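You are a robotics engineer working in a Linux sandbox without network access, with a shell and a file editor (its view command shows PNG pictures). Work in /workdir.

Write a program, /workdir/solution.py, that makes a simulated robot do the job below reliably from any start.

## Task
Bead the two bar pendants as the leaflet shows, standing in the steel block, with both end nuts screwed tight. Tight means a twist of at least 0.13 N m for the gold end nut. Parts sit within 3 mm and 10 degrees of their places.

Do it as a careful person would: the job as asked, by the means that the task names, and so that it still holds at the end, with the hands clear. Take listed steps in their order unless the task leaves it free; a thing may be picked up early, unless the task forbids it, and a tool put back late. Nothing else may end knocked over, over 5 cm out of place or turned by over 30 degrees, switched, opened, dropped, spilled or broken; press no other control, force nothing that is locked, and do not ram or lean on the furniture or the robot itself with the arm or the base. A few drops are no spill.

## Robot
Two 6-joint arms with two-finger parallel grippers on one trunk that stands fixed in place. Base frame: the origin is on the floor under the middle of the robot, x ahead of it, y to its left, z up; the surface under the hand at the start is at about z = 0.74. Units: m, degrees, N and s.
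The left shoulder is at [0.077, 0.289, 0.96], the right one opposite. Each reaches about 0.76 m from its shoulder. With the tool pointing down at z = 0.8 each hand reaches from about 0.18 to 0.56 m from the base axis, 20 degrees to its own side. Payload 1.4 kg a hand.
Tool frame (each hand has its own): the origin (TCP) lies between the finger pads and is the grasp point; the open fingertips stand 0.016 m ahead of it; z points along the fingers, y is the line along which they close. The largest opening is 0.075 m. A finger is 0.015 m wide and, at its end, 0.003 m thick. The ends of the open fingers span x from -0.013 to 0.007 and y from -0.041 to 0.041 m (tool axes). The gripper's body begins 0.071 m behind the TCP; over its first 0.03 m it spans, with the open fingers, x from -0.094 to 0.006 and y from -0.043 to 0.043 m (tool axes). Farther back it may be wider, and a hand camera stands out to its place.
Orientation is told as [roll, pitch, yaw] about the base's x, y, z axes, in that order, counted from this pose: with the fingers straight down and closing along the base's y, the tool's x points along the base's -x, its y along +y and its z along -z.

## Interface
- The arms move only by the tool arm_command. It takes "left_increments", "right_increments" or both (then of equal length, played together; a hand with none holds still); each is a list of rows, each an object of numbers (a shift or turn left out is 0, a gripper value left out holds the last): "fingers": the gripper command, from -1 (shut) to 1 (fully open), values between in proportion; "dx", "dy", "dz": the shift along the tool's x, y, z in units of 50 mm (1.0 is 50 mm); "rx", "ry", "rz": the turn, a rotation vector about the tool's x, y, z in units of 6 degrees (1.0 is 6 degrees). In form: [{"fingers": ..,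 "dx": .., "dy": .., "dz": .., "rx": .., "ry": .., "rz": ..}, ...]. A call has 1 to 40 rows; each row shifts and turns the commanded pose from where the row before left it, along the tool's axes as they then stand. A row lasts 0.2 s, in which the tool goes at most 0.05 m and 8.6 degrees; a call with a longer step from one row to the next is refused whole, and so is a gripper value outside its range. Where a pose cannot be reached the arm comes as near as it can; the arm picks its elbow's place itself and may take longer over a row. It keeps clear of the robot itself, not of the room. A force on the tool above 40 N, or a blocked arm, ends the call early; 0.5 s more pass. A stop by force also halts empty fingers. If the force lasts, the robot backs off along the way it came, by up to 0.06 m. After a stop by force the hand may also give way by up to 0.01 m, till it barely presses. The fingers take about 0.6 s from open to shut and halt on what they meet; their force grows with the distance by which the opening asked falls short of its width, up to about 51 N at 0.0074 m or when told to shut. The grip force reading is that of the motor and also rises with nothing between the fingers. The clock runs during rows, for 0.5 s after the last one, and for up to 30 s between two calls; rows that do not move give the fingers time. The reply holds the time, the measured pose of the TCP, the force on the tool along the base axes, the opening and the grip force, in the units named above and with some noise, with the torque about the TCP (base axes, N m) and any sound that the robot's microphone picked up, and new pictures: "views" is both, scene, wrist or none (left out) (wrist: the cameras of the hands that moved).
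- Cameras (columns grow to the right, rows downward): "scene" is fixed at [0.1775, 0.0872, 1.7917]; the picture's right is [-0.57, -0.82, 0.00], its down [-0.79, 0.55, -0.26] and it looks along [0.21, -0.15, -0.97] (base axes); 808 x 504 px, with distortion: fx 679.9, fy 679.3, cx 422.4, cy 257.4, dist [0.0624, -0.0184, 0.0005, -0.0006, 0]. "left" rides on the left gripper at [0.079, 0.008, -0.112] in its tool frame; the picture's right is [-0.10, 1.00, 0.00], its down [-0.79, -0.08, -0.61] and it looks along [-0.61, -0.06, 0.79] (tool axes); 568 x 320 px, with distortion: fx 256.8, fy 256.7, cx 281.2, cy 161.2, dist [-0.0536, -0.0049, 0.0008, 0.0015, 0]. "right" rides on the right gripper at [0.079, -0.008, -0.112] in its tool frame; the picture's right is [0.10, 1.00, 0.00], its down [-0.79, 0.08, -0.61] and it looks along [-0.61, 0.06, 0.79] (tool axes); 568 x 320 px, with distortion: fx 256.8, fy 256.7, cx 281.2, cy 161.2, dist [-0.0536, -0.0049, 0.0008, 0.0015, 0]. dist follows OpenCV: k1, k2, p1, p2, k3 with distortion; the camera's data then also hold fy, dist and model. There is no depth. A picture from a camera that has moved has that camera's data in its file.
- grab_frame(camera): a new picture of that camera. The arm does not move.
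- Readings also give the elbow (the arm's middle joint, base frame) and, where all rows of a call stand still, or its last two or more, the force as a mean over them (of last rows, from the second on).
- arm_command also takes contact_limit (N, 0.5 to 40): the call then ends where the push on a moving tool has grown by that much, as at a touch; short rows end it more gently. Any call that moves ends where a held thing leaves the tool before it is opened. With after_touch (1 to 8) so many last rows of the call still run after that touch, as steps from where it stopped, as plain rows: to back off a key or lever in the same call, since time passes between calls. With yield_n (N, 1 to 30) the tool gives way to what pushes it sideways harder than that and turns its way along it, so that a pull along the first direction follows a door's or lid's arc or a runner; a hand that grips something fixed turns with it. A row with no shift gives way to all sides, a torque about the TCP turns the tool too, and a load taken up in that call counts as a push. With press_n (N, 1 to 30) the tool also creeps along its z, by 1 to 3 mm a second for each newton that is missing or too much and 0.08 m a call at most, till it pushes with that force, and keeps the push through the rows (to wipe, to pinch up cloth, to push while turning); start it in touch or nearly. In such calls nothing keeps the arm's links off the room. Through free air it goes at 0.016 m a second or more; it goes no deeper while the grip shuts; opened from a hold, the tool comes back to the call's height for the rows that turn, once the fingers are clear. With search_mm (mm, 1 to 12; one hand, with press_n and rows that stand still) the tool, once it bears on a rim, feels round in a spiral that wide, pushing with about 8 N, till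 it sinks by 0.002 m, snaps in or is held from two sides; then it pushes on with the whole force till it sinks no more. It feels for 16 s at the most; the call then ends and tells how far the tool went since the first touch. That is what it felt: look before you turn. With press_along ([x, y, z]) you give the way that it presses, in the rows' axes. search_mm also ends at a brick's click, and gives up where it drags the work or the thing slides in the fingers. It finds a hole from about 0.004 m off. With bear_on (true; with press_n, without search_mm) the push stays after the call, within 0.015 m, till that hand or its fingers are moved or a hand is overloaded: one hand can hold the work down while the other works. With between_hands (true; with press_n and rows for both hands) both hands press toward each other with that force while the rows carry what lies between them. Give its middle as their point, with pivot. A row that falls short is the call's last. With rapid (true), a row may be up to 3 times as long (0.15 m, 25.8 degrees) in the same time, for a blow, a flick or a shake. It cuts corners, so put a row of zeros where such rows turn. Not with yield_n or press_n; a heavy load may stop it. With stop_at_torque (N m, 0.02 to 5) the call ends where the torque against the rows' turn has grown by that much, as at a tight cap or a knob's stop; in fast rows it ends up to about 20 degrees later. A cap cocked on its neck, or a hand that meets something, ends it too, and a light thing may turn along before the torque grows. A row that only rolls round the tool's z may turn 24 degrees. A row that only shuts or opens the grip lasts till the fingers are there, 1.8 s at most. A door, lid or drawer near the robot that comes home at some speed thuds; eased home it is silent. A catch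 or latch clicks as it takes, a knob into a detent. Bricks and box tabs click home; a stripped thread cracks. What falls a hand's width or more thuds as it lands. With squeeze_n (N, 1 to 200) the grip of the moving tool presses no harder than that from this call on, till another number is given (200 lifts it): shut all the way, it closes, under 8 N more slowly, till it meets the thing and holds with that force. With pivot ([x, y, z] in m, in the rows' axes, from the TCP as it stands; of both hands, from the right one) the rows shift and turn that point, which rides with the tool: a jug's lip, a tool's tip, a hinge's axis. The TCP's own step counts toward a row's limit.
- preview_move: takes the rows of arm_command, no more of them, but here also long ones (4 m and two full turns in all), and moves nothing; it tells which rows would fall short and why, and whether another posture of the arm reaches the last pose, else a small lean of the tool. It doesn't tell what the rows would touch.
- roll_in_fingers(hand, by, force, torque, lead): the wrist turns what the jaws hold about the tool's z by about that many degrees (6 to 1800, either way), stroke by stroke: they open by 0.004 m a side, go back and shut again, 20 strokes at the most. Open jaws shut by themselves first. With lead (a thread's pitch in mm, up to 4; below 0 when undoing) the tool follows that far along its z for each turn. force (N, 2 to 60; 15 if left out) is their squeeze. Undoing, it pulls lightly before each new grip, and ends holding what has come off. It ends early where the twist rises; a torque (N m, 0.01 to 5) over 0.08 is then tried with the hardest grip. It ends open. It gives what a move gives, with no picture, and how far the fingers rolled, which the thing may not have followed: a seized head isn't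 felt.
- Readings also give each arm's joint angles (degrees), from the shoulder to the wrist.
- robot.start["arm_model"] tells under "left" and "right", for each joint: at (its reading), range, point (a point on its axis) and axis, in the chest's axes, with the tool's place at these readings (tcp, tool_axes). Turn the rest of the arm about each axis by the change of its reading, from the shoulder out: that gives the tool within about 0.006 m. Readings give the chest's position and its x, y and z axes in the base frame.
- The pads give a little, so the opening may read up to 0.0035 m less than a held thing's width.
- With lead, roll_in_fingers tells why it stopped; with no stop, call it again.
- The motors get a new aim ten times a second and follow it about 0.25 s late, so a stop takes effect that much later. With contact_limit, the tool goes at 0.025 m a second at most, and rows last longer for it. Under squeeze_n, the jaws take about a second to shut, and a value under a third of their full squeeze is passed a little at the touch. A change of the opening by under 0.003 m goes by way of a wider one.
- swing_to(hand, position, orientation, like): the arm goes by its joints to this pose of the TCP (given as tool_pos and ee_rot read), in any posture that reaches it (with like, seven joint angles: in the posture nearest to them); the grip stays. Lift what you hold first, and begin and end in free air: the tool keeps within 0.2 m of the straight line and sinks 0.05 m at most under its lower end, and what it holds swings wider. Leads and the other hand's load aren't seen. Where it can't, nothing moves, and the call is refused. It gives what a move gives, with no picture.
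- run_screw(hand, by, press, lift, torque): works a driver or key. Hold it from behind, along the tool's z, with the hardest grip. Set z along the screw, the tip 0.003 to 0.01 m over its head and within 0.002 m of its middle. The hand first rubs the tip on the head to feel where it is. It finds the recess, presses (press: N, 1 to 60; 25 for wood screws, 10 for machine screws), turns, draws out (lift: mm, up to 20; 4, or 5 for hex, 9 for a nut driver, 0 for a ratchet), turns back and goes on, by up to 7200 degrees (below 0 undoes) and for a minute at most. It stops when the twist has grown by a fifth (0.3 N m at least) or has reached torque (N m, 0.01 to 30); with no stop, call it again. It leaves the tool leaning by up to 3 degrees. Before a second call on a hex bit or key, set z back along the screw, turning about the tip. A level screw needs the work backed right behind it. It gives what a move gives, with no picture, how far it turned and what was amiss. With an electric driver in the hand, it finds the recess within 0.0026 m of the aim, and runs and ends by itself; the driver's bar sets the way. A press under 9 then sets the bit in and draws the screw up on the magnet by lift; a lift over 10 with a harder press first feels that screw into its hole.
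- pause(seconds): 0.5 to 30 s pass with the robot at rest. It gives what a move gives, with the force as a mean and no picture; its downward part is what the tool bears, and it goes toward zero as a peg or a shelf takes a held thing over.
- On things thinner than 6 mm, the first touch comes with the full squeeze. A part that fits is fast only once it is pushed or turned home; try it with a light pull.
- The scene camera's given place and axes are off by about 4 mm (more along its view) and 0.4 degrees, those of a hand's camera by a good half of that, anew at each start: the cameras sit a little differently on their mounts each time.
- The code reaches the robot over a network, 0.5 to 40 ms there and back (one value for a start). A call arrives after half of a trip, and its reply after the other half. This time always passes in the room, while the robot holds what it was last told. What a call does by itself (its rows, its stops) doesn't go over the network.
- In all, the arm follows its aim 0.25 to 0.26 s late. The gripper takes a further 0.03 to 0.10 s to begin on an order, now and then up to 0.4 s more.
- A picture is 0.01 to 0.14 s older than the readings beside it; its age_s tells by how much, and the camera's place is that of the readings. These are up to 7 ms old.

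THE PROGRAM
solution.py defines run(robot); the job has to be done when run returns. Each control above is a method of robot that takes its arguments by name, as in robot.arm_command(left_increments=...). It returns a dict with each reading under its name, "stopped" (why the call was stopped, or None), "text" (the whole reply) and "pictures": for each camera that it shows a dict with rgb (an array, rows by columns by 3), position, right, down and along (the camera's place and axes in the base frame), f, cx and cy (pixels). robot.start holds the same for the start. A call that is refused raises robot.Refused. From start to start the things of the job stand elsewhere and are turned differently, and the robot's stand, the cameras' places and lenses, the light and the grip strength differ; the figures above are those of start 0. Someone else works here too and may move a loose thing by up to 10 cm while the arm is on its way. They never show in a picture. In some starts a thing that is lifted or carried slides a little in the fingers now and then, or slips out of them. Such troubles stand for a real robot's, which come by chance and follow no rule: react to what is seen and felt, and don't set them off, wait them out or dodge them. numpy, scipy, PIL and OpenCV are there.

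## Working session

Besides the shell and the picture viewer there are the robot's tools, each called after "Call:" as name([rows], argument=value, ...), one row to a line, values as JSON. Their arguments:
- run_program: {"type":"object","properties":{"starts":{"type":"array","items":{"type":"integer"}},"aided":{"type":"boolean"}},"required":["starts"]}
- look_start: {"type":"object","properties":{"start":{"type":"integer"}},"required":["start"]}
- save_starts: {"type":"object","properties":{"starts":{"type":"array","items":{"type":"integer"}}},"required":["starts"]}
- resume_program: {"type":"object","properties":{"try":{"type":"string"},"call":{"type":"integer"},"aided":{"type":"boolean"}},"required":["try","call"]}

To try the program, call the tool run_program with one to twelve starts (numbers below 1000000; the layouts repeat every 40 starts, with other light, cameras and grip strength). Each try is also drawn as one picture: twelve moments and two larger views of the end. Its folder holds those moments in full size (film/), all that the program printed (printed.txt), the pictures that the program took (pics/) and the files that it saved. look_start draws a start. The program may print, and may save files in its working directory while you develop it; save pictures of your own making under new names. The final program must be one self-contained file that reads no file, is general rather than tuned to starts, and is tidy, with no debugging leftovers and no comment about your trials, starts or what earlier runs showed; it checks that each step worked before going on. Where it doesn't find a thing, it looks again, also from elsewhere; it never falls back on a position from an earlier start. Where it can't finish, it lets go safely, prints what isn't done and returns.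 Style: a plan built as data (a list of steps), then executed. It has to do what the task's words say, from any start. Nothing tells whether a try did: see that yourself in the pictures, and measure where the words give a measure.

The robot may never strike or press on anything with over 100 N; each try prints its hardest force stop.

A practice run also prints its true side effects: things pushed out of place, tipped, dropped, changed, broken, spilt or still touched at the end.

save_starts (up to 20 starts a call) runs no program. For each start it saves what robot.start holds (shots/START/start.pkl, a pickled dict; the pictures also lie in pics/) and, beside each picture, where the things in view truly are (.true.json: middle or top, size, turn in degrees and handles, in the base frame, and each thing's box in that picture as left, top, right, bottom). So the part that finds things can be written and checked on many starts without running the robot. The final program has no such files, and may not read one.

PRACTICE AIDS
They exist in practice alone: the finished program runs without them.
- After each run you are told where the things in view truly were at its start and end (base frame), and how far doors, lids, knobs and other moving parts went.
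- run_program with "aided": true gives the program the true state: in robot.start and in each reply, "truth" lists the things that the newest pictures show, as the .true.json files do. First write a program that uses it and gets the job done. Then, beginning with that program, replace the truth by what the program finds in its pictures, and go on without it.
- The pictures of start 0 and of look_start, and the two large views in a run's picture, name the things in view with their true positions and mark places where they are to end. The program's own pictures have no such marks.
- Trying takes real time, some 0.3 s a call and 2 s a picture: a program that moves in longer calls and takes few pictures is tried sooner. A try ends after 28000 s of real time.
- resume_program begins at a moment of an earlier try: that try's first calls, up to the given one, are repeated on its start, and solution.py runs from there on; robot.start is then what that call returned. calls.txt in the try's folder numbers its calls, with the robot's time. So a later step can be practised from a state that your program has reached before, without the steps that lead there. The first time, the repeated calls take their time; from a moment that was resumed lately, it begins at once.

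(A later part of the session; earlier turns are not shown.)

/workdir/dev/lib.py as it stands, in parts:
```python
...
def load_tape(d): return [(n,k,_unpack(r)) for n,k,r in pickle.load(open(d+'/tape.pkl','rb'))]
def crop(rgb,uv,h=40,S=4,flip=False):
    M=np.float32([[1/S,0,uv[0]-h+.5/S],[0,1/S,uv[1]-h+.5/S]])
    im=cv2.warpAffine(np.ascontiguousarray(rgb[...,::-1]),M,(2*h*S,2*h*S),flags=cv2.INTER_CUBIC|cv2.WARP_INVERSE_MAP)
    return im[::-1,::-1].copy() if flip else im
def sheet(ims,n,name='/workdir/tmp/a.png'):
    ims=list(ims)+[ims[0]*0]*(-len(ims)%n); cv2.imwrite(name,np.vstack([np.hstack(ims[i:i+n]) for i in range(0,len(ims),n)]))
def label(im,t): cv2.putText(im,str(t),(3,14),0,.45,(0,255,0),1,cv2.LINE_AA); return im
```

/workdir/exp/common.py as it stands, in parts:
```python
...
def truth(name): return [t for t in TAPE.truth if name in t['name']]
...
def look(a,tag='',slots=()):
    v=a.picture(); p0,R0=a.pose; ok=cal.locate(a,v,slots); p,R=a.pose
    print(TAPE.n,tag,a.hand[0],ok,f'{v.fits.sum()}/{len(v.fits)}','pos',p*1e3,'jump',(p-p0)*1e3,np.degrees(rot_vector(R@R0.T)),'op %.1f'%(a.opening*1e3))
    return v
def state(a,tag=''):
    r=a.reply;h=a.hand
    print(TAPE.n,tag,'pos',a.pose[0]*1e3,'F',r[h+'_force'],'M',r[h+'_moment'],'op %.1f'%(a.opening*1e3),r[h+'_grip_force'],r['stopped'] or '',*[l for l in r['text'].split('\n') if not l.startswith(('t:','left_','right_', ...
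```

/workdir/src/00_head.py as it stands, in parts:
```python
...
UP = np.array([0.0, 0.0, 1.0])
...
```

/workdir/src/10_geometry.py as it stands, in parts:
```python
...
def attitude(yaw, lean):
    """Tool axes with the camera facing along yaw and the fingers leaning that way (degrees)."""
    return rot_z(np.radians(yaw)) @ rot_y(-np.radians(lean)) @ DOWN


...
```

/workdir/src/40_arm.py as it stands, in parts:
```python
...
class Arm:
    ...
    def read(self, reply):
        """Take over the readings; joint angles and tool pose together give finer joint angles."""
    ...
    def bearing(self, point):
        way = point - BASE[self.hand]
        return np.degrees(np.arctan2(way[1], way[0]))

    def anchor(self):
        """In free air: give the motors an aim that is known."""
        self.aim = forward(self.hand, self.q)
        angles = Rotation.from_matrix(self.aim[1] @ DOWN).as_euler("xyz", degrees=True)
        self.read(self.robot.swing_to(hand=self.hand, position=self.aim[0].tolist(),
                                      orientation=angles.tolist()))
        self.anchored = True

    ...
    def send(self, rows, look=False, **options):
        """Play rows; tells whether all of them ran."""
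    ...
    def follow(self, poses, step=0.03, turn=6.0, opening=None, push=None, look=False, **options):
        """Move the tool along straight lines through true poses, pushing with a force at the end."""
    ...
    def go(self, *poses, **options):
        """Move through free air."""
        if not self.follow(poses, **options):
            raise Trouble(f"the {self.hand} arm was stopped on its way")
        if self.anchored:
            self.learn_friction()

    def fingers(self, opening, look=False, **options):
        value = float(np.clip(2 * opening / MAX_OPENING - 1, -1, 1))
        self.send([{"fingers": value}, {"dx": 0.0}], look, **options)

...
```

```bash
cd /workdir && cat src/40_arm.py dev/build.py dev/tail.py dev/lib.py exp/common.py; ls exp; cat exp/e4.py
```

```text
# ---------------------------------------------------------------- where the hands truly are

class Calibration:
    """Kalman estimate of both arms' errors and of the block's place, refined by every picture."""

    OFFSET, SAG, PLAY, LOCAL = slice(0, 6), slice(6, 10), slice(10, 16), slice(16, 22)
    TOOL, ROOT, SIZE = slice(22, 28), slice(28, 34), 34
    SPREAD = np.r_[np.radians([1.5, 3, 3, 3, 2, 1] + [0.25, 0.3, 0.4, 0.7] + [0.06] * 6 + [0.1] * 6),
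                   [0.002] * 3, np.radians([0.7] * 3), [0.008] * 3, np.radians([0.5] * 3)]

    def __init__(self, board, block):
        arm = np.zeros(self.SIZE)
        arm[self.SAG], arm[self.PLAY] = np.radians(0.15), np.radians(-0.08)
        self.board = board
        self.x = np.r_[arm, arm, block]
        self.P = np.diag(np.r_[self.SPREAD, self.SPREAD, 0.002, 0.002, 0.015] ** 2)
        self.index = {hand: np.arange(self.SIZE) + i * self.SIZE for i, hand in enumerate(HANDS)}
        self.seen_at = {}

    def fixtures(self):
        return Fixtures(self.board, self.x[-3:])

    def bend(self, hand, q, play, e):
        return (e[self.OFFSET] + e[self.LOCAL] + e[self.PLAY] * play
                + np.r_[0, e[self.SAG] * gravity_load(hand, q), 0])

    def true_pose(self, hand, q, play, e=None):
        e = self.x[self.index[hand]] if e is None else e
        p, R = forward(hand, q + self.bend(hand, q, play, e))
        tool, root = e[self.TOOL], e[self.ROOT]
        tip = rot(root[3:])
        return BASE[hand] + root[:3] + tip @ (p + R @ tool[:3] - BASE[hand]), tip @ R @ rot(tool[3:])

    def joints_for(self, hand, pose, play=0.0):
        """The joint readings at which the tool truly has this pose."""
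        e = self.x[self.index[hand]]
        tool, root = e[self.TOOL], e[self.ROOT]
        tip = rot(root[3:]).T
        R = tip @ pose[1] @ rot(tool[3:]).T
        q = inverse(hand, (BASE[hand] + tip @ (pose[0] - root[:3] - BASE[hand]) - R @ tool[:3], R))
        return q - self.bend(hand, q - self.bend(hand, q, play, e), play, e)

    def forget(self, hand, q):
        """The local part of the error fades as the arm leaves the place of its last picture."""
        moved = norm(q - self.seen_at.get(hand, q))
        self.seen_at[hand] = q
        keep = 0.97 * np.exp(-moved / 0.3)
        i = self.index[hand][self.LOCAL]
        self.x[i] *= keep
        self.P[i] *= keep
        self.P[:, i] *= keep
        self.P[i, i] += (1 - keep ** 2) * self.SPREAD[self.LOCAL] ** 2

    def camera_pose(self, arm, e=None):
        p, R = self.true_pose(arm.hand, arm.q, arm.play, e)
        return p + R @ arm.mount[0], R @ arm.mount[1]

    def locate(self, arm, view, empty_slots):
        """Pose a hand's picture by the fixtures in it, and learn from it. Tells if they fitted."""
        index = self.index[arm.hand]
        self.forget(arm.hand, arm.q)
        view.p, view.R = self.camera_pose(arm)
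        slopes = np.zeros((9, len(self.x)))
        slopes[6:, -3:] = np.eye(3)
        for i, step in zip(index, 1e-5 * np.eye(self.SIZE)):
            p, R = self.camera_pose(arm, self.x[index] + step)
            spin = R @ view.R.T
            slopes[:6, i] = np.r_[p - view.p, spin[2, 1], spin[0, 2], spin[1, 0]] / 1e-5
        prior = slopes @ self.P @ slopes.T
        fixtures = self.fixtures()
        doubt = np.sqrt(np.trace(prior[3:6, 3:6])) * view.f[0]
        result = None
        if doubt < 6:
            result = fit_fixtures(view, fixtures, prior, (5, 3, 2, 2), empty_slots)
        if result is None or result[2].sum() < 0.6 * len(result[2]):
            turn = rough_turn(view, fixtures, 32 if doubt > 6 else 12)
            loose = prior + np.diag([0.003] * 3 + [0.02] * 3 + [0] * 3) ** 2
            result = fit_fixtures(view, fixtures, loose, (8, 6, 4, 3, 2, 2), empty_slots,
                                  np.r_[0, 0, 0, turn, 0, 0, 0])
        d, information, fits, edge = result
        view.fits, view.edge = fits, edge
        if fits.sum() < max(25, 0.55 * len(fits)):
            return False
        gain = self.P @ slopes.T @ np.linalg.solve(np.eye(9) + information @ prior, information)
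        if doubt < 6:
            self.x += self.P @ slopes.T @ np.linalg.solve(prior, d)
        else:
            self.x += gain @ d
        self.P -= gain @ slopes @ self.P
        self.P = (self.P + self.P.T) / 2
        view.p, view.R = self.camera_pose(arm)
        return True


# ---------------------------------------------------------------- moving an arm

class Arm:
    """One arm, moved to true poses, with the friction of its joints fed forward."""

    FRICTION = np.radians([0.3, 0.72, 0.45, 0.25, 0.45, 0.35])
    STIFFNESS = np.array([80.0, 80, 80, 10, 10, 10])
    PLAY_WIDTH = np.radians(0.1)

    def __init__(self, robot, hand, calibration):
        self.robot, self.hand, self.calibration = robot, hand, calibration
        self.mount = nominal_mount(hand)
        self.mount_doubt = np.diag([0.002, 0.0015, 0.0025] + [0.004] * 3) ** 2
        self.lag = {1: self.FRICTION.copy(), -1: -self.FRICTION}
        self.q, self.play = None, np.zeros(6)
        self.read(robot.start)
        self.aim = None

    def read(self, reply):
        """Take over the readings; joint angles and tool pose together give finer joint angles."""
        hand = self.hand
        coarse = np.delete(reply[hand + "_joint angles"], 2)
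        coarse = np.radians(coarse - JOINT_ZEROS) * JOINT_SIGNS[hand]
        turn = Rotation.from_euler("xyz", reply[hand + "_ee_rot"], degrees=True).as_matrix()
        p, R = forward(hand, coarse)
        weight = np.array([10.0] * 3 + [1.0] * 3)
        miss = np.r_[reply[hand + "_tool_pos"] - p, rot_vector(turn @ DOWN @ R.T)] * weight
        slopes = jacobian(hand, coarse) * weight[:, None]
        q = coarse + np.linalg.solve(slopes.T @ slopes + np.eye(6), slopes.T @ miss)
        if self.q is not None:
            self.play = np.clip(self.play + (q - self.q) / self.PLAY_WIDTH, -1, 1)
        self.q, self.reply = q, reply
        self.opening = reply[hand + "_opening"]

    @property
    def pose(self):
        return self.calibration.true_pose(self.hand, self.q, self.play)

    def room(self, pose):
        """Degrees left to the nearest joint limit at a pose."""
        q = self.calibration.joints_for(self.hand, pose)
        straight = inverse(self.hand, pose)[2]
        return np.degrees(min((q - JOINT_LOW).min(), (JOINT_HIGH - q).min(), straight - JOINT_LOW[2]))

    def bearing(self, point):
        way = point - BASE[self.hand]
        return np.degrees(np.arctan2(way[1], way[0]))

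    def anchor(self):
        """In free air: give the motors an aim that is known."""
        self.aim = forward(self.hand, self.q)
        angles = Rotation.from_matrix(self.aim[1] @ DOWN).as_euler("xyz", degrees=True)
        self.read(self.robot.swing_to(hand=self.hand, position=self.aim[0].tolist(),
                                      orientation=angles.tolist()))
        self.anchored = True

    def row_to(self, q):
        """Rows that take the motors' aim to these joint angles."""
        goal = forward(self.hand, q)
        start = self.aim
        n = int(max(norm(goal[0] - start[0]) / 0.048, norm(rot_vector(goal[1] @ start[1].T)) / 0.145)) + 1
        rows = []
        for i in range(n):
            p, R = between(start, goal, (i + 1) / n)
            values = np.r_[(p - self.aim[0]) @ self.aim[1] / 0.05,
                           np.degrees(rot_vector(self.aim[1].T @ R)) / 6]
            rows.append(dict(zip(("dx", "dy", "dz", "rx", "ry", "rz"), values.tolist())))
            self.aim = p, R
        return rows

    def send(self, rows, look=False, **options):
        """Play rows; tells whether all of them ran."""
        if look:
            rows = rows + [{"dx": 0.0}]
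        for first in range(0, len(rows), 40):
            views = "wrist" if look and first + 40 >= len(rows) else "none"
            reply = self.robot.arm_command(**{self.hand + "_increments": rows[first:first + 40]},
                                           views=views, **options)
            self.read(reply)
            if reply["stopped"] or "as far as the arm can" in reply["text"]:
                self.aim, self.anchored = forward(self.hand, self.q), False
                return False
        return True

    def follow(self, poses, step=0.03, turn=6.0, opening=None, push=None, look=False, **options):
        """Move the tool along straight lines through true poses, pushing with a force at the end."""
        hand, model = self.hand, self.calibration
        path, last = [], self.pose
        for pose in poses:
            angle = np.degrees(norm(rot_vector(pose[1] @ last[1].T)))
            n = int(max(norm(pose[0] - last[0]) / step, angle / turn)) + 1
            path += [between(last, pose, (i + 1) / n) for i in range(n)]
            last = pose
        slack = model.x[model.index[hand]][model.PLAY]
        link, rows = self.q + slack * self.play, []
        centre, width = (self.lag[1] + self.lag[-1]) / 2, (self.lag[1] - self.lag[-1]) / 2
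        way, travel = np.zeros(6), np.zeros(6)
        for i, pose in enumerate(path):
            goal = model.joints_for(hand, pose)
            change, link = goal - link, goal
            travel = np.where(change * travel > 0, travel + change, change)
            way = np.clip(travel / np.radians(0.04), -1, 1)
            if i == 0:
                rows += self.row_to(self.q + centre + 0.7 * width * way)
            aim = goal - slack * way + centre + width * way
            if push is not None and i == len(path) - 1:
                aim = aim + jacobian(hand, goal)[:3].T @ push / self.STIFFNESS
            rows += self.row_to(aim)
        if opening is not None:
            rows[0]["fingers"] = float(np.clip(2 * opening / MAX_OPENING - 1, -1, 1))
        done = self.send(rows, look, **options)
        self.last_aim, self.last_travel = aim, travel
        return done

    def learn_friction(self):
        """After a move through free air: note how far each joint stayed behind its aim."""
        behind = self.last_aim - self.q
        for sign in (1, -1):
            moved = (sign * self.last_travel > np.radians(0.5)) & (abs(behind) < np.radians(2.5))
            self.lag[sign] += 0.15 * moved * (behind - self.lag[sign])

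    def go(self, *poses, **options):
        """Move through free air."""
        if not self.follow(poses, **options):
            raise Trouble(f"the {self.hand} arm was stopped on its way")
        if self.anchored:
            self.learn_friction()

    def fingers(self, opening, look=False, **options):
        value = float(np.clip(2 * opening / MAX_OPENING - 1, -1, 1))
        self.send([{"fingers": value}, {"dx": 0.0}], look, **options)

    def picture(self):
        """The newest picture, posed in the tool frame, with the hand marked."""
        pictures = self.reply.get("pictures") or {}
        if self.hand not in pictures:
            pictures = self.robot.grab_frame(camera=self.hand)["pictures"]
        view = View(pictures[self.hand]).at(*self.mount)
        view.hidden = cover(view, hand_hulls(self.opening), 4)
        return view

    def learn_mount(self):
        """Find where the camera sits from a picture of the open, empty fingers."""
        view = self.picture()
        first = np.trace(self.mount_doubt[:3, :3]) > 0.002 ** 2
        d, information, fits, _ = fit_mount(view, self.opening, self.mount_doubt,
                                            (10, 8, 6, 4, 3, 2, 2) if first else (3, 2, 2))
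        if fits.mean() > 0.7:
            view = view.nudged(d)
            self.mount = view.p, view.R
            self.mount_doubt = np.linalg.inv(np.linalg.inv(self.mount_doubt) + information)
        return fits.mean() > 0.7
"""build.py [final] | [experiment.py] [tape upto]"""
import sys,glob
def source(): return '\n\n'.join(open(f).read().rstrip('\n')+'\n' for f in sorted(glob.glob('/workdir/src/*.py')))
if __name__=='__main__':
    a=sys.argv[1:]; s=source()
    if a[:1]!=['final']:
        if a and a[0].endswith('.py'): s+='\n\n'+open(a.pop(0)).read()
        s+='\nMAIN = run\nRESUME = %r\n'%((a[0],int(a[1])) if a else (),)+open('/workdir/dev/tail.py').read()
    compile(s,'solution.py','exec'); open('/workdir/solution.py','w').write(s)


# ================================================================ development harness
import pickle as _pickle, os as _os, traceback as _tb
np.set_printoptions(precision=2, suppress=True, linewidth=190)


def _pack(r):
    r = dict(r)
    if r.get('pictures'):
        r['pictures'] = {k: dict(v, rgb=cv2.imencode('.png', v['rgb'])[1]) for k, v in r['pictures'].items()}
    return r


def _unpack(r):
    r = dict(r)
    if r.get('pictures'):
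        r['pictures'] = {k: dict(v, rgb=cv2.imdecode(v['rgb'], 1)) for k, v in r['pictures'].items()}
    return r


class ReplayEnd(BaseException):
    pass


class Tape:
    """Records calls; replays the first `upto` calls of an old tape before going live."""
    def __init__(s, robot, old=None, upto=None):
        s.robot = robot; s.old = _pickle.load(open(old, 'rb')) if old else None
        s.upto = (len(s.old) - 1 if upto is None else upto) if old else 0
        s.Refused = robot.Refused if robot else type('Refused', (Exception,), {})
        s.start = _unpack(s.old[0][2]) if old else robot.start
        s.log = [('start', {}, _pack(s.start))]; s.truth = s.start.get('truth'); s.pics = 0

    @property
    def n(s): return len(s.log) - 1

    def __getattr__(s, name):
        def call(**kw):
            i = len(s.log)
            if i <= s.upto:
                if s.old[i][0] != name: raise ReplayEnd(f'diverged at {i}: {name} for {s.old[i][0]}')
                s.log.append(s.old[i]); r = _unpack(s.old[i][2])
            elif s.robot is None: raise ReplayEnd('end of tape')
            else:
                r = getattr(s.robot, name)(**kw); s.log.append((name, kw, _pack(r)))
            if r.get('truth'): s.truth = r['truth']
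            s.pics += len(r.get('pictures') or {})
            return r
        return call


def run(robot):
    global TAPE
    TAPE = Tape(robot, *RESUME)
    try:
        MAIN(TAPE)
    except Exception:
        print(_tb.format_exc())
    finally:
        _pickle.dump(TAPE.log, open('tape.pkl', 'wb'))
        print('calls', TAPE.n, 'pictures', TAPE.pics)
import sys,glob,pickle
sys.path.insert(0,'/workdir/dev')
for _f in sorted(glob.glob('/workdir/src/*.py')): exec(compile(open(_f).read(),_f,'exec'))
_main=globals().get('run')
exec(open('/workdir/dev/tail.py').read())
run=_main
def last_run(start=None): return sorted(glob.glob('/workdir/runs/*_start%s'%('*' if start is None else start)))[-1]
def load_tape(d): return [(n,k,_unpack(r)) for n,k,r in pickle.load(open(d+'/tape.pkl','rb'))]
def crop(rgb,uv,h=40,S=4,flip=False):
    M=np.float32([[1/S,0,uv[0]-h+.5/S],[0,1/S,uv[1]-h+.5/S]])
    im=cv2.warpAffine(np.ascontiguousarray(rgb[...,::-1]),M,(2*h*S,2*h*S),flags=cv2.INTER_CUBIC|cv2.WARP_INVERSE_MAP)
    return im[::-1,::-1].copy() if flip else im
def sheet(ims,n,name='/workdir/tmp/a.png'):
    ims=list(ims)+[ims[0]*0]*(-len(ims)%n); cv2.imwrite(name,np.vstack([np.hstack(ims[i:i+n]) for i in range(0,len(ims),n)]))
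def label(im,t): cv2.putText(im,str(t),(3,14),0,.45,(0,255,0),1,cv2.LINE_AA); return im
PARK={'left':np.array([0.22,0.42,0.97]),'right':np.array([0.22,-0.42,0.97])}
def truth(name): return [t for t in TAPE.truth if name in t['name']]
def setup(robot,hands=HANDS):
    global cal,arms
    B=np.array(truth('board')[0]['centre'])*[1,1,0]
    cal=Calibration(B,B+BLOCK_ON_BOARD); arms={h:Arm(robot,h,cal) for h in HANDS}
    for h,a in arms.items():
        a.learn_mount(); a.anchor(); a.go((PARK[h],attitude(a.bearing(PARK[h]),5)))
    for h in hands:
        a=arms[h]; s=1 if h=='left' else -1
        for off,dy,ln,op in (([-.09,.12*s,.93],0,15,.04),([-.06,0,.90],-25,25,.02),([-.03,.05*s,.88],30,25,.03)):
            p=B+off; a.go((p,attitude(a.bearing(p)+dy,ln)),opening=op,look=True); ok=a.learn_mount(); look(a,f'cal {ok}')
        a.go((PARK[h],attitude(a.bearing(PARK[h]),5)))
    return B
def look(a,tag='',slots=()):
    v=a.picture(); p0,R0=a.pose; ok=cal.locate(a,v,slots); p,R=a.pose
    print(TAPE.n,tag,a.hand[0],ok,f'{v.fits.sum()}/{len(v.fits)}','pos',p*1e3,'jump',(p-p0)*1e3,np.degrees(rot_vector(R@R0.T)),'op %.1f'%(a.opening*1e3))
    return v
def state(a,tag=''):
    r=a.reply;h=a.hand
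    print(TAPE.n,tag,'pos',a.pose[0]*1e3,'F',r[h+'_force'],'M',r[h+'_moment'],'op %.1f'%(a.opening*1e3),r[h+'_grip_force'],r['stopped'] or '',*[l for l in r['text'].split('\n') if not l.startswith(('t:','left_','right_','chest','left joints','right joints'))])
base.py
common.py
e1.py
e2.py
e3.py
e4.py
kin.py
vis.py
def run(robot):
    B=setup(robot); a=arms['right']; l=arms['left']; rng=np.random.default_rng(0)
    p0=B+[.01,-.035,.85]; R=attitude(a.bearing(p0),25)
    a.go((p0+[0,0,.06],R)); a.go((p0,R),look=True); look(a)
    for i in range(16):
        p=p0+rng.normal(0,1,3)*(.002 if i<8 else .0007); a.go((p,R),step=.003,look=True); print('   miss',(a.pose[0]-p)*1e3,end=' '); look(a)
    print(np.degrees(a.lag[1]),np.degrees(a.lag[-1]),np.degrees(cal.x[cal.index['right']][cal.PLAY]),cal.x[-3:]*1e3)
    bar=B+[.05,-.17,.7675]; R=attitude(22,22); G=np.array([.001,0,.0125])
    p=bar-R@G
    a.go((p0+[0,0,.04],R),(p+[0,0,.09],R),opening=.03); a.go((p+[0,0,.025],R),step=.015,look=True); look(a,'over')
    a.go((p+[0,0,.001],R),step=.005,look=True); look(a,'at')
    a.fingers(0,look=True,squeeze_n=30); state(a,'shut'); look(a)
    for dz in(.003,.008,.016,.03):
        a.follow([(p+[0,0,dz],R)],step=.003); state(a,'lift'); 
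    a.go((p+[0,0,.1],R),look=True); look(a,'up'); print(truth('bar'))
    p=np.array([.36,-.04,.93]); a.go((p,attitude(0,22)),look=True); look(a,'show')
    for q,yaw,ln in (([.375,.0,.895],-90,55),([.335,-.03,.86],-90,60),([.33,-.02,.87],-60,55)):
        l.go((np.array(q),attitude(yaw,ln)),opening=.075,look=True); look(l,'side')
    l.go((np.array([.3,.2,.95]),attitude(-30,20)))
```

```bash
cd /workdir && ls runs/007_start2 runs/007_start2/pics && cat runs/007_start2/calls.txt | tail -12 && tail -22 runs/007_start2/printed.txt && python3 - <<'E'
exec(open('dev/lib.py').read())
T=load_tape('runs/007_start2')
ims=[]
for i,(n,k,r) in enumerate(T):
    if i>=38 and r.get('pictures'):
        for h,p in r['pictures'].items():
            ims.append(label(np.ascontiguousarray(p['rgb'][::-1,::-1,::-1]),f'{i} {h}'))
sheet(ims,2)
E
```

```text
runs/007_start2:
calls.txt
film
film.png
pics
printed.txt
solution.py
tape.pkl

runs/007_start2/pics:
000_left.json
000_left.png
000_right.json
000_right.png
000_scene.json
000_scene.png
006_left.json
006_left.png
007_left.json
007_left.png
009_left.json
009_left.png
012_right.json
012_right.png
013_right.json
013_right.png
015_right.json
015_right.png
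019_right.json
019_right.png
021_right.json
021_right.png
022_right.json
022_right.png
023_right.json
023_right.png
024_right.json
024_right.png
026_right.json
026_right.png
027_right.json
027_right.png
028_right.json
028_right.png
029_right.json
029_right.png
031_right.json
031_right.png
032_right.json
032_right.png
033_right.json
033_right.png
034_right.json
034_right.png
036_right.json
036_right.png
037_right.json
037_right.png
038_right.json
038_right.png
039_right.json
039_right.png
042_right.json
042_right.png
043_right.json
043_right.png
045_right.json
045_right.png
051_right.json
051_right.png
052_right.json
052_right.png
054_left.json
054_left.png
056_left.json
056_left.png
057_left.json
057_left.png
33 69.0 s arm_command
34 70.9 s arm_command
35 72.0 s arm_command
36 73.2 s arm_command
37 74.7 s arm_command
38 76.7 s arm_command
39 78.2 s arm_command
40 80.6 s arm_command
41 86.4 s arm_command
42 88.1 s arm_command
43 90.2 s arm_command
44 92.7 s arm_command
   miss [ 0.17  0.13 -1.39] 25  r True 301/308 pos [384.44 -35.01 848.56] jump [-0.03  0.01  0.07] [-0.    0.    0.02] op 29.8
   miss [-0.12  0.2  -0.06] 26  r True 299/306 pos [385.67 -34.69 850.61] jump [ 0.41 -0.04  0.42] [ 0.05 -0.05 -0.04] op 29.8
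   miss [1.37 0.48 0.07] 27  r True 302/306 pos [385.74 -34.47 850.65] jump [-0.17  0.14  0.04] [0.   0.02 0.03] op 29.8
   miss [-0.73  0.78 -0.35] 28  r True 298/309 pos [385.19 -35.06 850.52] jump [-0.12  0.04 -0.19] [-0.03  0.03  0.02] op 29.8
   miss [ 1.73 -0.55  1.3 ] 29  r True 297/303 pos [387.27 -34.57 851.44] jump [-0.4   0.44 -0.05] [-0.    0.03  0.07] op 29.8
   miss [0.4  1.96 0.27] 30  r True 295/300 pos [385.63 -32.47 851.63] jump [ 0.45 -0.45 -0.01] [-0.03 -0.02 -0.08] op 29.8
[0.35 0.53 0.5  0.29 0.44 0.35] [-0.33 -0.75 -0.62 -0.33 -0.47 -0.34] [-0.16 -0.04 -0.03 -0.03 -0.09 -0.04] [384.93  -0.16  -0.6 ]
32 over r True 407/418 pos [ 422.75 -169.88  804.11] jump [ 0.47  1.67 -0.42] [ 0.24  0.06 -0.04] op 29.8
33 at r True 388/410 pos [ 421.64 -171.49  783.07] jump [-0.75  0.07  0.09] [0.01 0.07 0.07] op 29.8
34 shut pos [ 422.53 -171.39  783.08] F [-0.2, 0.5, 4.4] M [0.0, 0.07, 0.01] op 12.9 30.4 
34  r True 396/414 pos [ 422.81 -171.69  783.07] jump [ 0.28 -0.3  -0.  ] [-0.02 -0.03 -0.06] op 12.9
35 lift pos [ 422.41 -170.79  783.13] F [-2.1, 0.7, 5.4] M [-0.09, -0.07, 0.02] op 12.9 31.2 
36 lift pos [ 422.   -171.04  785.43] F [-0.9, 0.0, -1.3] M [-0.03, -0.04, 0.0] op 12.9 30.2 
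37 lift pos [ 421.74 -171.25  793.7 ] F [-0.2, 0.8, -1.6] M [0.02, -0.01, -0.01] op 12.9 30.7 
38 lift pos [ 421.08 -171.48  808.24] F [-0.4, 0.3, -1.3] M [0.01, -0.03, 0.01] op 12.9 30.8 
39 up r True 296/316 pos [ 423.   -172.71  880.39] jump [0.89 0.36 0.81] [ 0.17 -0.14 -0.08] op 12.9
[{'name': 'gold pendant bar', 'centre': [0.426, -0.172, 0.888], 'size': [0.014, 0.014, 0.076], 'yaw': -90.0, 'tilt': 1, 'foot_top_z': [0.85, 0.925]}, {'name': 'gold pendant bar', 'centre': [0.425, -0.23, 0.79], 'size': [0.014, 0.014, 0.076], 'yaw': -90.0, 'tilt': 0, 'foot_top_z': [0.752, 0.828]}]
40 show r True 287/297 pos [359.14 -40.27 929.16] jump [-0.59 -0.93 -0.47] [-0.23  0.12  0.01] op 12.9
41 side l True 107/118 pos [373.02   5.79 894.45] jump [-0.58  2.85 -0.4 ] [0.01 0.78 0.1 ] op 74.5
42 side l True 102/110 pos [345.88 -26.44 867.45] jump [ 1.29  0.76 -1.14] [0.14 0.   0.16] op 74.5
43 side l True 206/211 pos [327.06 -16.95 862.35] jump [ 0.   -1.92 -1.31] [-0.03  0.05 -0.15] op 74.6
calls 44 pictures 31
```

View /workdir/tmp/a.png

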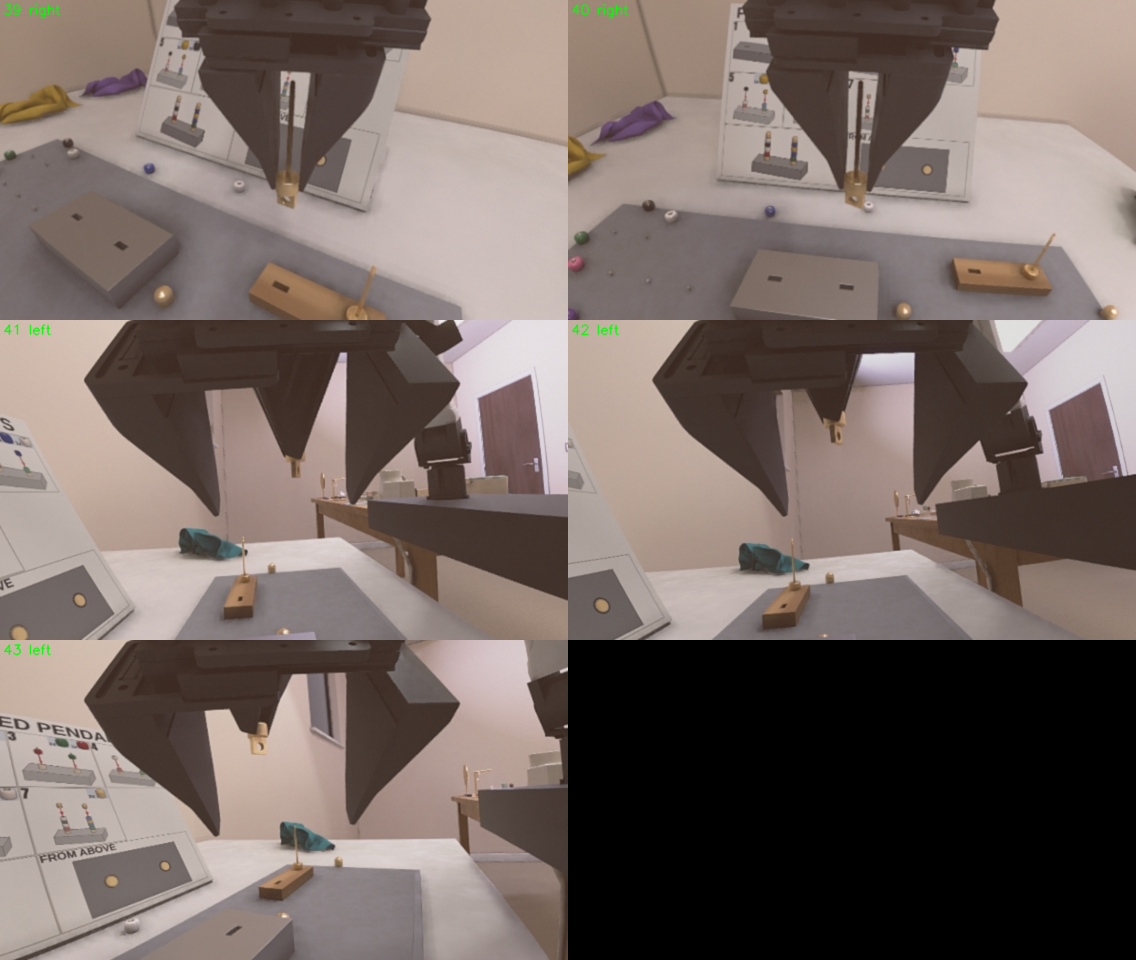

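```bash
cd /workdir && python3 - <<'E'
exec(open('dev/lib.py').read())
T=load_tape('runs/007_start2')
ims=[]
def c(i,h,x,y,hh=25,S=8):
    rgb=T[i][2]['pictures'][h]['rgb']
    return label(crop(rgb,(567-x,319-y),hh,S,True),f'{i}')
ims=[c(39,'right',289,187),c(40,'right',856-568,187),c(39,'right',292,100),c(41,'left',295,465-320),c(42,'left',836-568,428-320),c(43,'left',259,738-640)]
sheet(ims,3)
E
```

```text
(no output)
```

View /workdir/tmp/a.png

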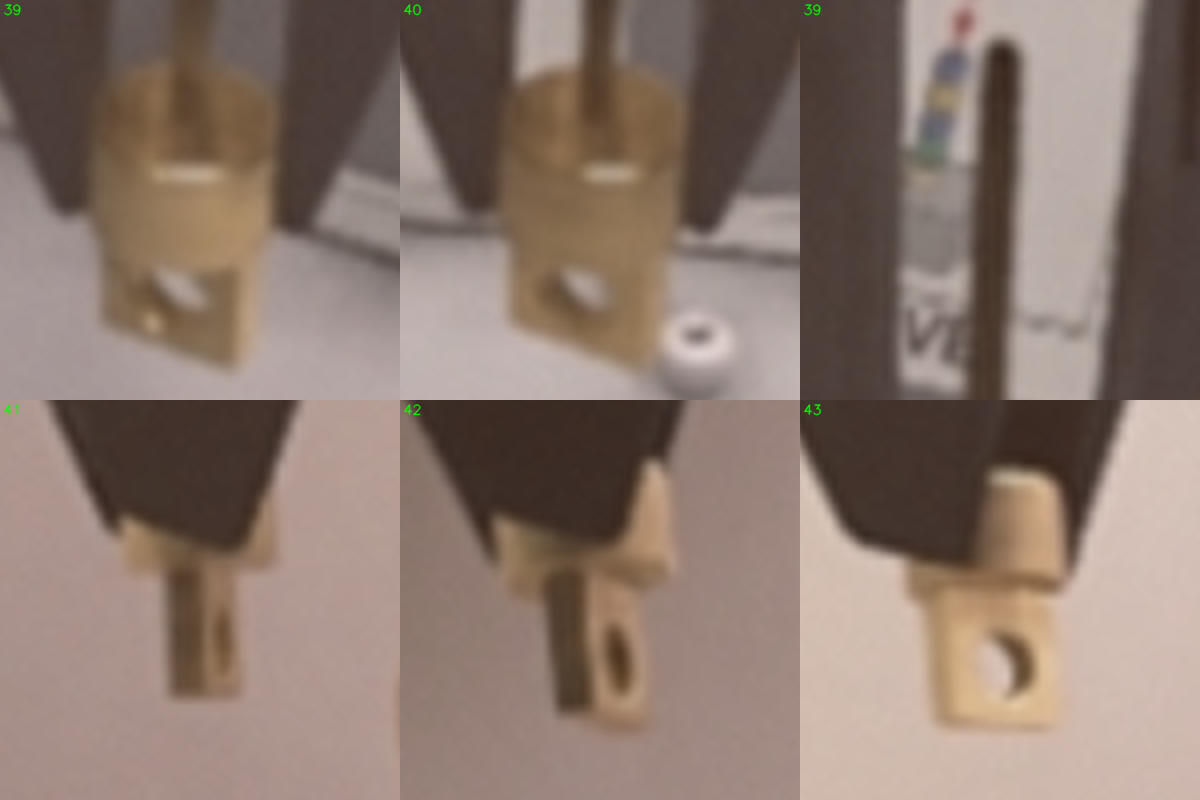

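```bash
cd /workdir
python3 - <<'E'
s=open('exp/e4.py').read()
s=s[:s.index("    p=np.array([.36,-.04,.93])")]
s=s.replace("a.fingers(0,look=True,squeeze_n=30); state(a,'shut'); look(a)","a.fingers(0,look=True,squeeze_n=30); state(a,'shut'); look(a); P,RR=a.pose; foot=(B+[.05,-.17,.752]-P)@RR; foot[1]=((B+[.05,-.17,.768]-P)@RR)[1]*-1+foot[1]; Rg=RR")
s+='''
    print('foot',foot*1e3)
    slot=B+[.01,-.035,.776]
    def at(off): return (slot+np.array(off)/1e3-Rg@foot,Rg)
    a.go(at([0,0,40])); a.go(at([0,0,12]),step=.01,look=True); look(a,'over',('left',))
    for k,off in enumerate(([0,0],[1.5,0],[0,1.5],[-1.5,-1.5])):
        a.go(at([*off,3]),step=.003,look=True); look(a,'near',('left',)); P,RR=a.pose; print('  foot off',(P+RR@foot-slot)*1e3,truth('bar')[0])
        t=a.reply['t']
        a.send([{'dx':0.}]*5,press_n=6,search_mm=4,press_along=(-UP@RR).tolist(),look=True); state(a,'search %.1f s'%(a.reply['t']-t)); look(a,'',('left',)); P,RR=a.pose; print('  foot off',(P+RR@foot-slot)*1e3,truth('bar')[0],truth('block')[0]['centre'])
        a.anchor(); P,RR=a.pose
        a.follow([(P+[0,0,.025],RR)],step=.004); state(a,'out')
'''
open('exp/e5.py','w').write(s)
E
cat exp/common.py exp/e5.py > tmp/e.py; python3 dev/build.py tmp/e.py /workdir/runs/007_start2/tape.pkl 39
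```

```text
(no output)
```

Call:
resume_program(try="007_start2", call=39, aided=true)

```text
start 2: the program ran to its end; ended at 181 s after 18 calls; force stops 0; side effects: bar is still touched; picture: runs/008_start2/film.png
truly, at the start (base frame, m): gold pendant bar middle [0.425, -0.17, 0.79], turned -90.0 degrees; red bead middle [0.222, 0.21, 0.746], turned 48.0 degrees; white bead middle [0.465, 0.211, 0.756], turned 78.0 degrees; black bead middle [0.48, 0.259, 0.756], turned -34.0 degrees; white bead middle [0.535, -0.05, 0.746], turned 58.0 degrees; gold pendant bar middle [0.425, -0.23, 0.79], turned -90.0 degrees; green bead middle [0.41, 0.3, 0.756], turned 91.0 degrees; blue bead middle [0.224, 0.008, 0.746], turned 118.0 degrees; yellow bead middle [0.22, 0.109, 0.746], turned -153.0 degrees; blue bead middle [0.506, 0.09, 0.746], turned 83.0 degrees; gold end nut middle [0.377, -0.091, 0.758], turned -172.0 degrees; gold end nut middle [0.387, -0.307, 0.758], turned 113.0 degrees; purple bead middle [0.32, 0.222, 0.756], turned -90.0 degrees; pink bead middle [0.375, 0.27, 0.756], turned -90.0 degrees; steel beading block middle [0.385, 0.0, 0.763], turned -90.0 degrees; grey beading board middle [0.375, 0.0, 0.752], turned -90.0 degrees
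truly, at the end (base frame, m): gold pendant bar middle [0.386, -0.035, 0.825], turned -91.0 degrees; red bead middle [0.222, 0.21, 0.746], turned 48.0 degrees; white bead middle [0.465, 0.211, 0.756], turned 78.0 degrees; black bead middle [0.48, 0.259, 0.756], turned -34.0 degrees; white bead middle [0.535, -0.05, 0.746], turned 58.0 degrees; gold pendant bar middle [0.425, -0.23, 0.79], turned -90.0 degrees; green bead middle [0.41, 0.3, 0.756], turned 91.0 degrees; blue bead middle [0.224, 0.008, 0.746], turned 118.0 degrees; yellow bead middle [0.22, 0.109, 0.746], turned -153.0 degrees; blue bead middle [0.506, 0.09, 0.746], turned 83.0 degrees; gold end nut middle [0.377, -0.091, 0.758], turned -172.0 degrees; gold end nut middle [0.387, -0.307, 0.758], turned 113.0 degrees; steel beading block middle [0.386, 0.001, 0.763], turned -90.0 degrees; grey beading board middle [0.375, 0.0, 0.752], turned -90.0 degrees; purple bead middle [0.32, 0.222, 0.756], turned -90.0 degrees; leaflet middle [0.666, 0.0, 0.873], turned -90.0 degrees
05] jump [ 0.12 -0.46 -0.15] [ 0.06  0.05 -0.15] op 13.2
  foot off [ 1.69 -0.37  2.98] {'name': 'gold pendant bar', 'centre': [0.387, -0.035, 0.818], 'size': [0.014, 0.014, 0.076], 'yaw': -90.0, 'tilt': 0, 'foot_top_z': [0.78, 0.855]}
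47 search 18.7 s pos [383.39 -36.18 794.24] F [-3.1, -2.4, 8.6] M [-0.06, 0.02, 0.05] op 13.2 30.3  the right tool went since the first touch: [-0.0002, 0.0002, -0.0001]
47  r True 367/384 pos [382.82 -35.85 794.17] jump [-0.57  0.33 -0.07] [-0.06 -0.03  0.17] op 13.2
  foot off [  0.51   0.55 -12.87] {'name': 'gold pendant bar', 'centre': [0.386, -0.035, 0.802], 'size': [0.014, 0.014, 0.076], 'yaw': -92.0, 'tilt': 1, 'foot_top_z': [0.764, 0.84]} [0.386, 0.0, 0.763]
49 out pos [381.86 -36.19 817.66] F [-2.7, -1.8, -1.3] M [0.02, -0.07, -0.01] op 13.2 31.1 
50 near r True 374/400 pos [382.93 -35.41 809.77] jump [ 0.51 -0.67 -0.11] [ 0.04  0.   -0.2 ] op 13.2
  foot off [0.43 0.66 2.71] {'name': 'gold pendant bar', 'centre': [0.386, -0.034, 0.817], 'size': [0.014, 0.014, 0.076], 'yaw': -91.0, 'tilt': 0, 'foot_top_z': [0.779, 0.855]}
51 search 18.2 s pos [388.37 -32.25 804.77] F [0.5, -0.2, 8.2] M [-0.01, -0.02, 0.02] op 13.2 30.9  the right tool went since the first touch: [0.0005, 0.0007, -0.0004]
51  r True 375/399 pos [388.11 -30.95 805.78] jump [-0.26  1.29  1.01] [ 0.03 -0.21  0.23] op 13.2
  foot off [ 8.94  6.96 -0.72] {'name': 'gold pendant bar', 'centre': [0.391, -0.03, 0.814], 'size': [0.014, 0.014, 0.076], 'yaw': -91.0, 'tilt': 6, 'foot_top_z': [0.775, 0.852]} [0.386, 0.0, 0.763]
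53 out pos [387.77 -30.48 830.22] F [-0.2, 0.2, -2.1] M [-0.01, 0.01, 0.01] op 13.2 30.8 
54 near r True 378/399 pos [381.81 -38.58 809.8 ] jump [-0.04 -1.08 -1.  ] [-0.02  0.17 -0.22] op 13.2
  foot off [-0.56 -2.6   2.74] {'name': 'gold pendant bar', 'centre': [0.385, -0.037, 0.817], 'size': [0.014, 0.014, 0.076], 'yaw': -91.0, 'tilt': 1, 'foot_top_z': [0.78, 0.855]}
55 search 19.4 s pos [382.79 -35.88 793.89] F [-1.8, -0.5, 8.8] M [-0.09, 0.06, 0.01] op 13.2 30.6  the right tool went since the first touch: [-0.0001, 0.0003, 0.0001]
55  r True 357/380 pos [382.71 -36.16 794.27] jump [-0.08 -0.28  0.38] [ 0.03 -0.01  0.01] op 13.2
  foot off [  0.84   0.69 -12.71] {'name': 'gold pendant bar', 'centre': [0.386, -0.035, 0.802], 'size': [0.014, 0.014, 0.076], 'yaw': -91.0, 'tilt': 1, 'foot_top_z': [0.764, 0.84]} [0.386, 0.001, 0.763]
57 out pos [382.7  -37.11 817.76] F [0.5, 0.8, -2.8] M [0.03, -0.02, 0.02] op 13.2 30.5 
calls 57 pictures 36
```

```bash
cd /workdir && tail -30 runs/008_start2/printed.txt | head -16 | cut -c1-260; cat runs/008_start2/calls.txt | tail -20; python3 - <<'E'
exec(open('dev/lib.py').read())
T=load_tape('runs/008_start2')
ims=[]
for i,(n,k,r) in enumerate(T):
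    if i>=40 and r.get('pictures'):
        for h,p in r['pictures'].items():
            ims.append(label(crop(p['rgb'],(567-289,319-200),36,4,True),f'{i} {h}'))
sheet(ims,5)
print(T[43][2]['text'])
E
```

```text
38 lift pos [ 421.08 -171.48  808.24] F [-0.4, 0.3, -1.3] M [0.01, -0.03, 0.01] op 12.9 30.8 
39 up r True 296/316 pos [ 423.   -172.71  880.39] jump [0.89 0.36 0.81] [ 0.17 -0.14 -0.08] op 12.9
[{'name': 'gold pendant bar', 'centre': [0.426, -0.172, 0.888], 'size': [0.014, 0.014, 0.076], 'yaw': -90.0, 'tilt': 1, 'foot_top_z': [0.85, 0.925]}, {'name': 'gold pendant bar', 'centre': [0.425, -0.23, 0.79], 'size': [0.014, 0.014, 0.076], 'yaw': -90.0, 'til
foot [ 9.25  0.07 29.78]
41 over r True 386/405 pos [381.64 -37.55 817.51] jump [-0.11 -0.96 -1.03] [-0.13  0.08  0.04] op 13.2
42 near r True 394/401 pos [382.8  -36.34 810.54] jump [ 0.08 -0.3  -0.17] [-0.05  0.01  0.05] op 13.2
  foot off [ 0.19 -0.53  3.46] {'name': 'gold pendant bar', 'centre': [0.386, -0.035, 0.818], 'size': [0.014, 0.014, 0.076], 'yaw': -90.0, 'tilt': 0, 'foot_top_z': [0.78, 0.856]}
43 search 18.5 s pos [383.08 -36.32 793.63] F [-2.1, -1.0, 7.4] M [-0.12, 0.07, -0.05] op 13.2 30.7  the right tool went since the first touch: [-0.0002, 0.0002, -0.0001]
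43  r True 369/383 pos [382.65 -35.79 793.95] jump [-0.43  0.53  0.32] [-0.05 -0.07  0.22] op 13.2
  foot off [  0.7    0.5  -13.06] {'name': 'gold pendant bar', 'centre': [0.385, -0.035, 0.802], 'size': [0.014, 0.014, 0.076], 'yaw': -90.0, 'tilt': 1, 'foot_top_z': [0.764, 0.84]} [0.385, 0.0, 0.763]
45 out pos [381.93 -36.77 817.09] F [-0.3, 0.4, -1.7] M [0.03, -0.02, -0.04] op 13.2 31.5 
46 near r True 383/400 pos [384.25 -36.42 810.05] jump [ 0.12 -0.46 -0.15] [ 0.06  0.05 -0.15] op 13.2
  foot off [ 1.69 -0.37  2.98] {'name': 'gold pendant bar', 'centre': [0.387, -0.035, 0.818], 'size': [0.014, 0.014, 0.076], 'yaw': -90.0, 'tilt': 0, 'foot_top_z': [0.78, 0.855]}
47 search 18.7 s pos [383.39 -36.18 794.24] F [-3.1, -2.4, 8.6] M [-0.06, 0.02, 0.05] op 13.2 30.3  the right tool went since the first touch: [-0.0002, 0.0002, -0.0001]
47  r True 367/384 pos [382.82 -35.85 794.17] jump [-0.57  0.33 -0.07] [-0.06 -0.03  0.17] op 13.2
  foot off [  0.51   0.55 -12.87] {'name': 'gold pendant bar', 'centre': [0.386, -0.035, 0.802], 'size': [0.014, 0.014, 0.076], 'yaw': -92.0, 'tilt': 1, 'foot_top_z': [0.764, 0.84]} [0.386, 0.0, 0.763]
38 76.6 s arm_command
39 78.1 s arm_command
40 85.4 s arm_command
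41 86.9 s arm_command
42 88.7 s arm_command
43 107.2 s arm_command
44 108.1 s swing_to
45 110.2 s arm_command
46 111.8 s arm_command
47 130.5 s arm_command
48 131.4 s swing_to
49 133.6 s arm_command
50 135.1 s arm_command
51 153.3 s arm_command
52 154.2 s swing_to
53 156.4 s arm_command
54 158.9 s arm_command
55 178.3 s arm_command
56 179.2 s swing_to
57 181.4 s arm_command
t: 107.2
left_tool_pos: [0.2242, 0.4287, 0.9711]
left_ee_rot: [1.2, -6.3, 35.8]
left_force: [-0.2, -0.7, -0.4]
left_mean force: [-0.33, -0.46, -0.18]
left_moment: [0.02, -0.01, 0.02]
left_opening: 0.03
left_grip_force: 0.0
left_joint angles: [-36.9, -10.1, 0.0, 115.0, 68.8, 91.1, -1.1]
left_elbow: [0.0373, 0.2817, 1.2167]
right_tool_pos: [0.3829, -0.0314, 0.7947]
right_ee_rot: [-1.3, -23.6, 22.9]
right_force: [-2.1, -1.0, 7.4]
right_mean force: [-1.58, -1.61, 7.39]
right_moment: [-0.12, 0.07, -0.05]
right_opening: 0.0132
right_grip_force: 30.7
right_joint angles: [41.4, 33.1, 0.0, 106.6, 18.2, 98.5, 17.1]
right_elbow: [0.1862, -0.1913, 1.18]
right joints allow a turn about the tool's z of: [100.0, -140.0]
the right tool went since the first touch: [-0.0002, 0.0002, -0.0001]
chest position: [-0.0, -0.0001, 0.9599]
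chest axes: [[1.0, 0.0, 0.0001], [0.0, 1.0, 0.0], [-0.0001, 0.0, 1.0]]
```

View /workdir/tmp/a.png

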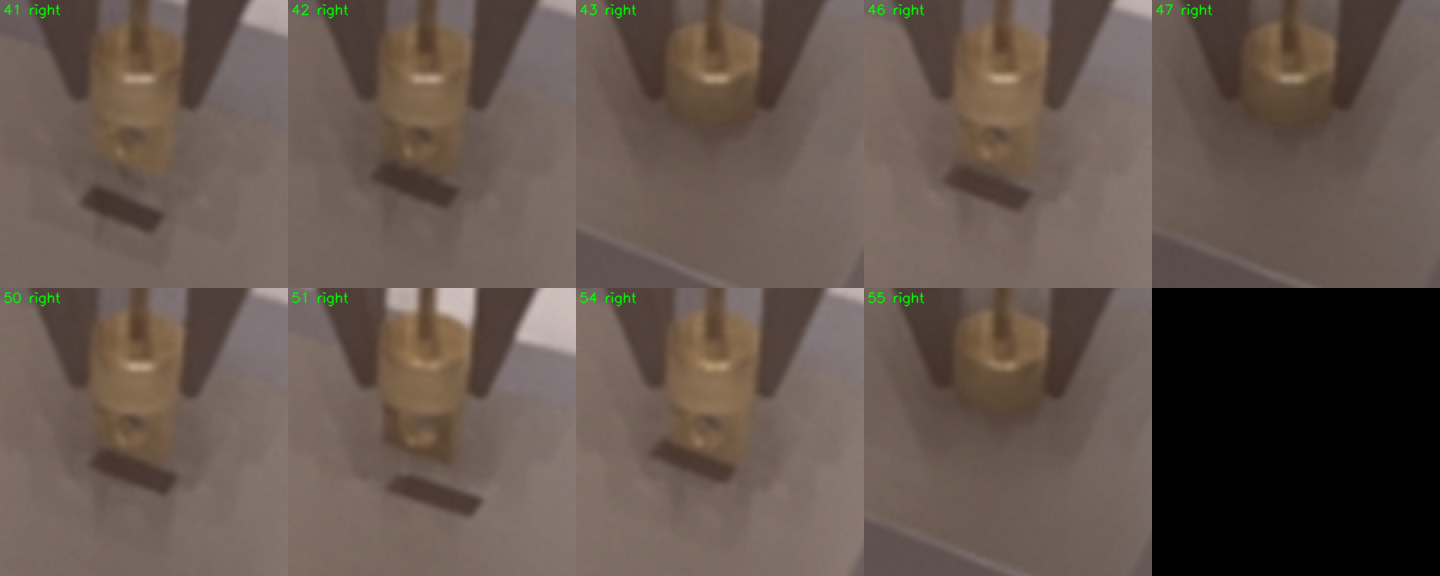

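```bash
cd /workdir
python3 - <<'E'
s=open('exp/e5.py').read()
s=s[:s.index("        a.anchor(); P,RR")]+"        break\n"
s+='''
    a.anchor(); P,RR=a.pose
    a.fingers(.026); a.go((P+[0,0,.09],RR),step=.01,look=True); look(a,'up',('left',))
    bead=np.array([.224,.008,.746]); R=attitude(a.bearing(bead),22); G=np.array([.001,0,.0116]); p=bead-R@G
    a.go((p+[0,0,.1],R)); a.go((p+[0,0,.025],R),step=.015,look=True); look(a,'over',('left',))
    a.go((p+[0,0,.004],R),step=.005,look=True); look(a,'near',('left',)); print(p*1e3)
    for dz in (.001,-.002,-.005):
        a.follow([(p+[0,0,dz],R)],step=.002); state(a,'down')
    look(a,'down',('left',))
    a.fingers(0,look=True,squeeze_n=15); state(a,'shut'); look(a,'',('left',)); P,RR=a.pose
    g=(bead-P)@RR; print('g',g*1e3); up=UP@RR
    a.go((p+[0,0,.12],R),look=True,step=.015); v=look(a,'up',('left',)); print(truth('blue'))
    a.go((slot+[0,0,.11],attitude(a.bearing(slot),22)),look=True); look(a,'high',('left',))
'''
open('exp/e6.py','w').write(s)
E
cat exp/common.py exp/e6.py > tmp/e.py; python3 dev/build.py tmp/e.py /workdir/runs/008_start2/tape.pkl 43
```

```text
(no output)
```

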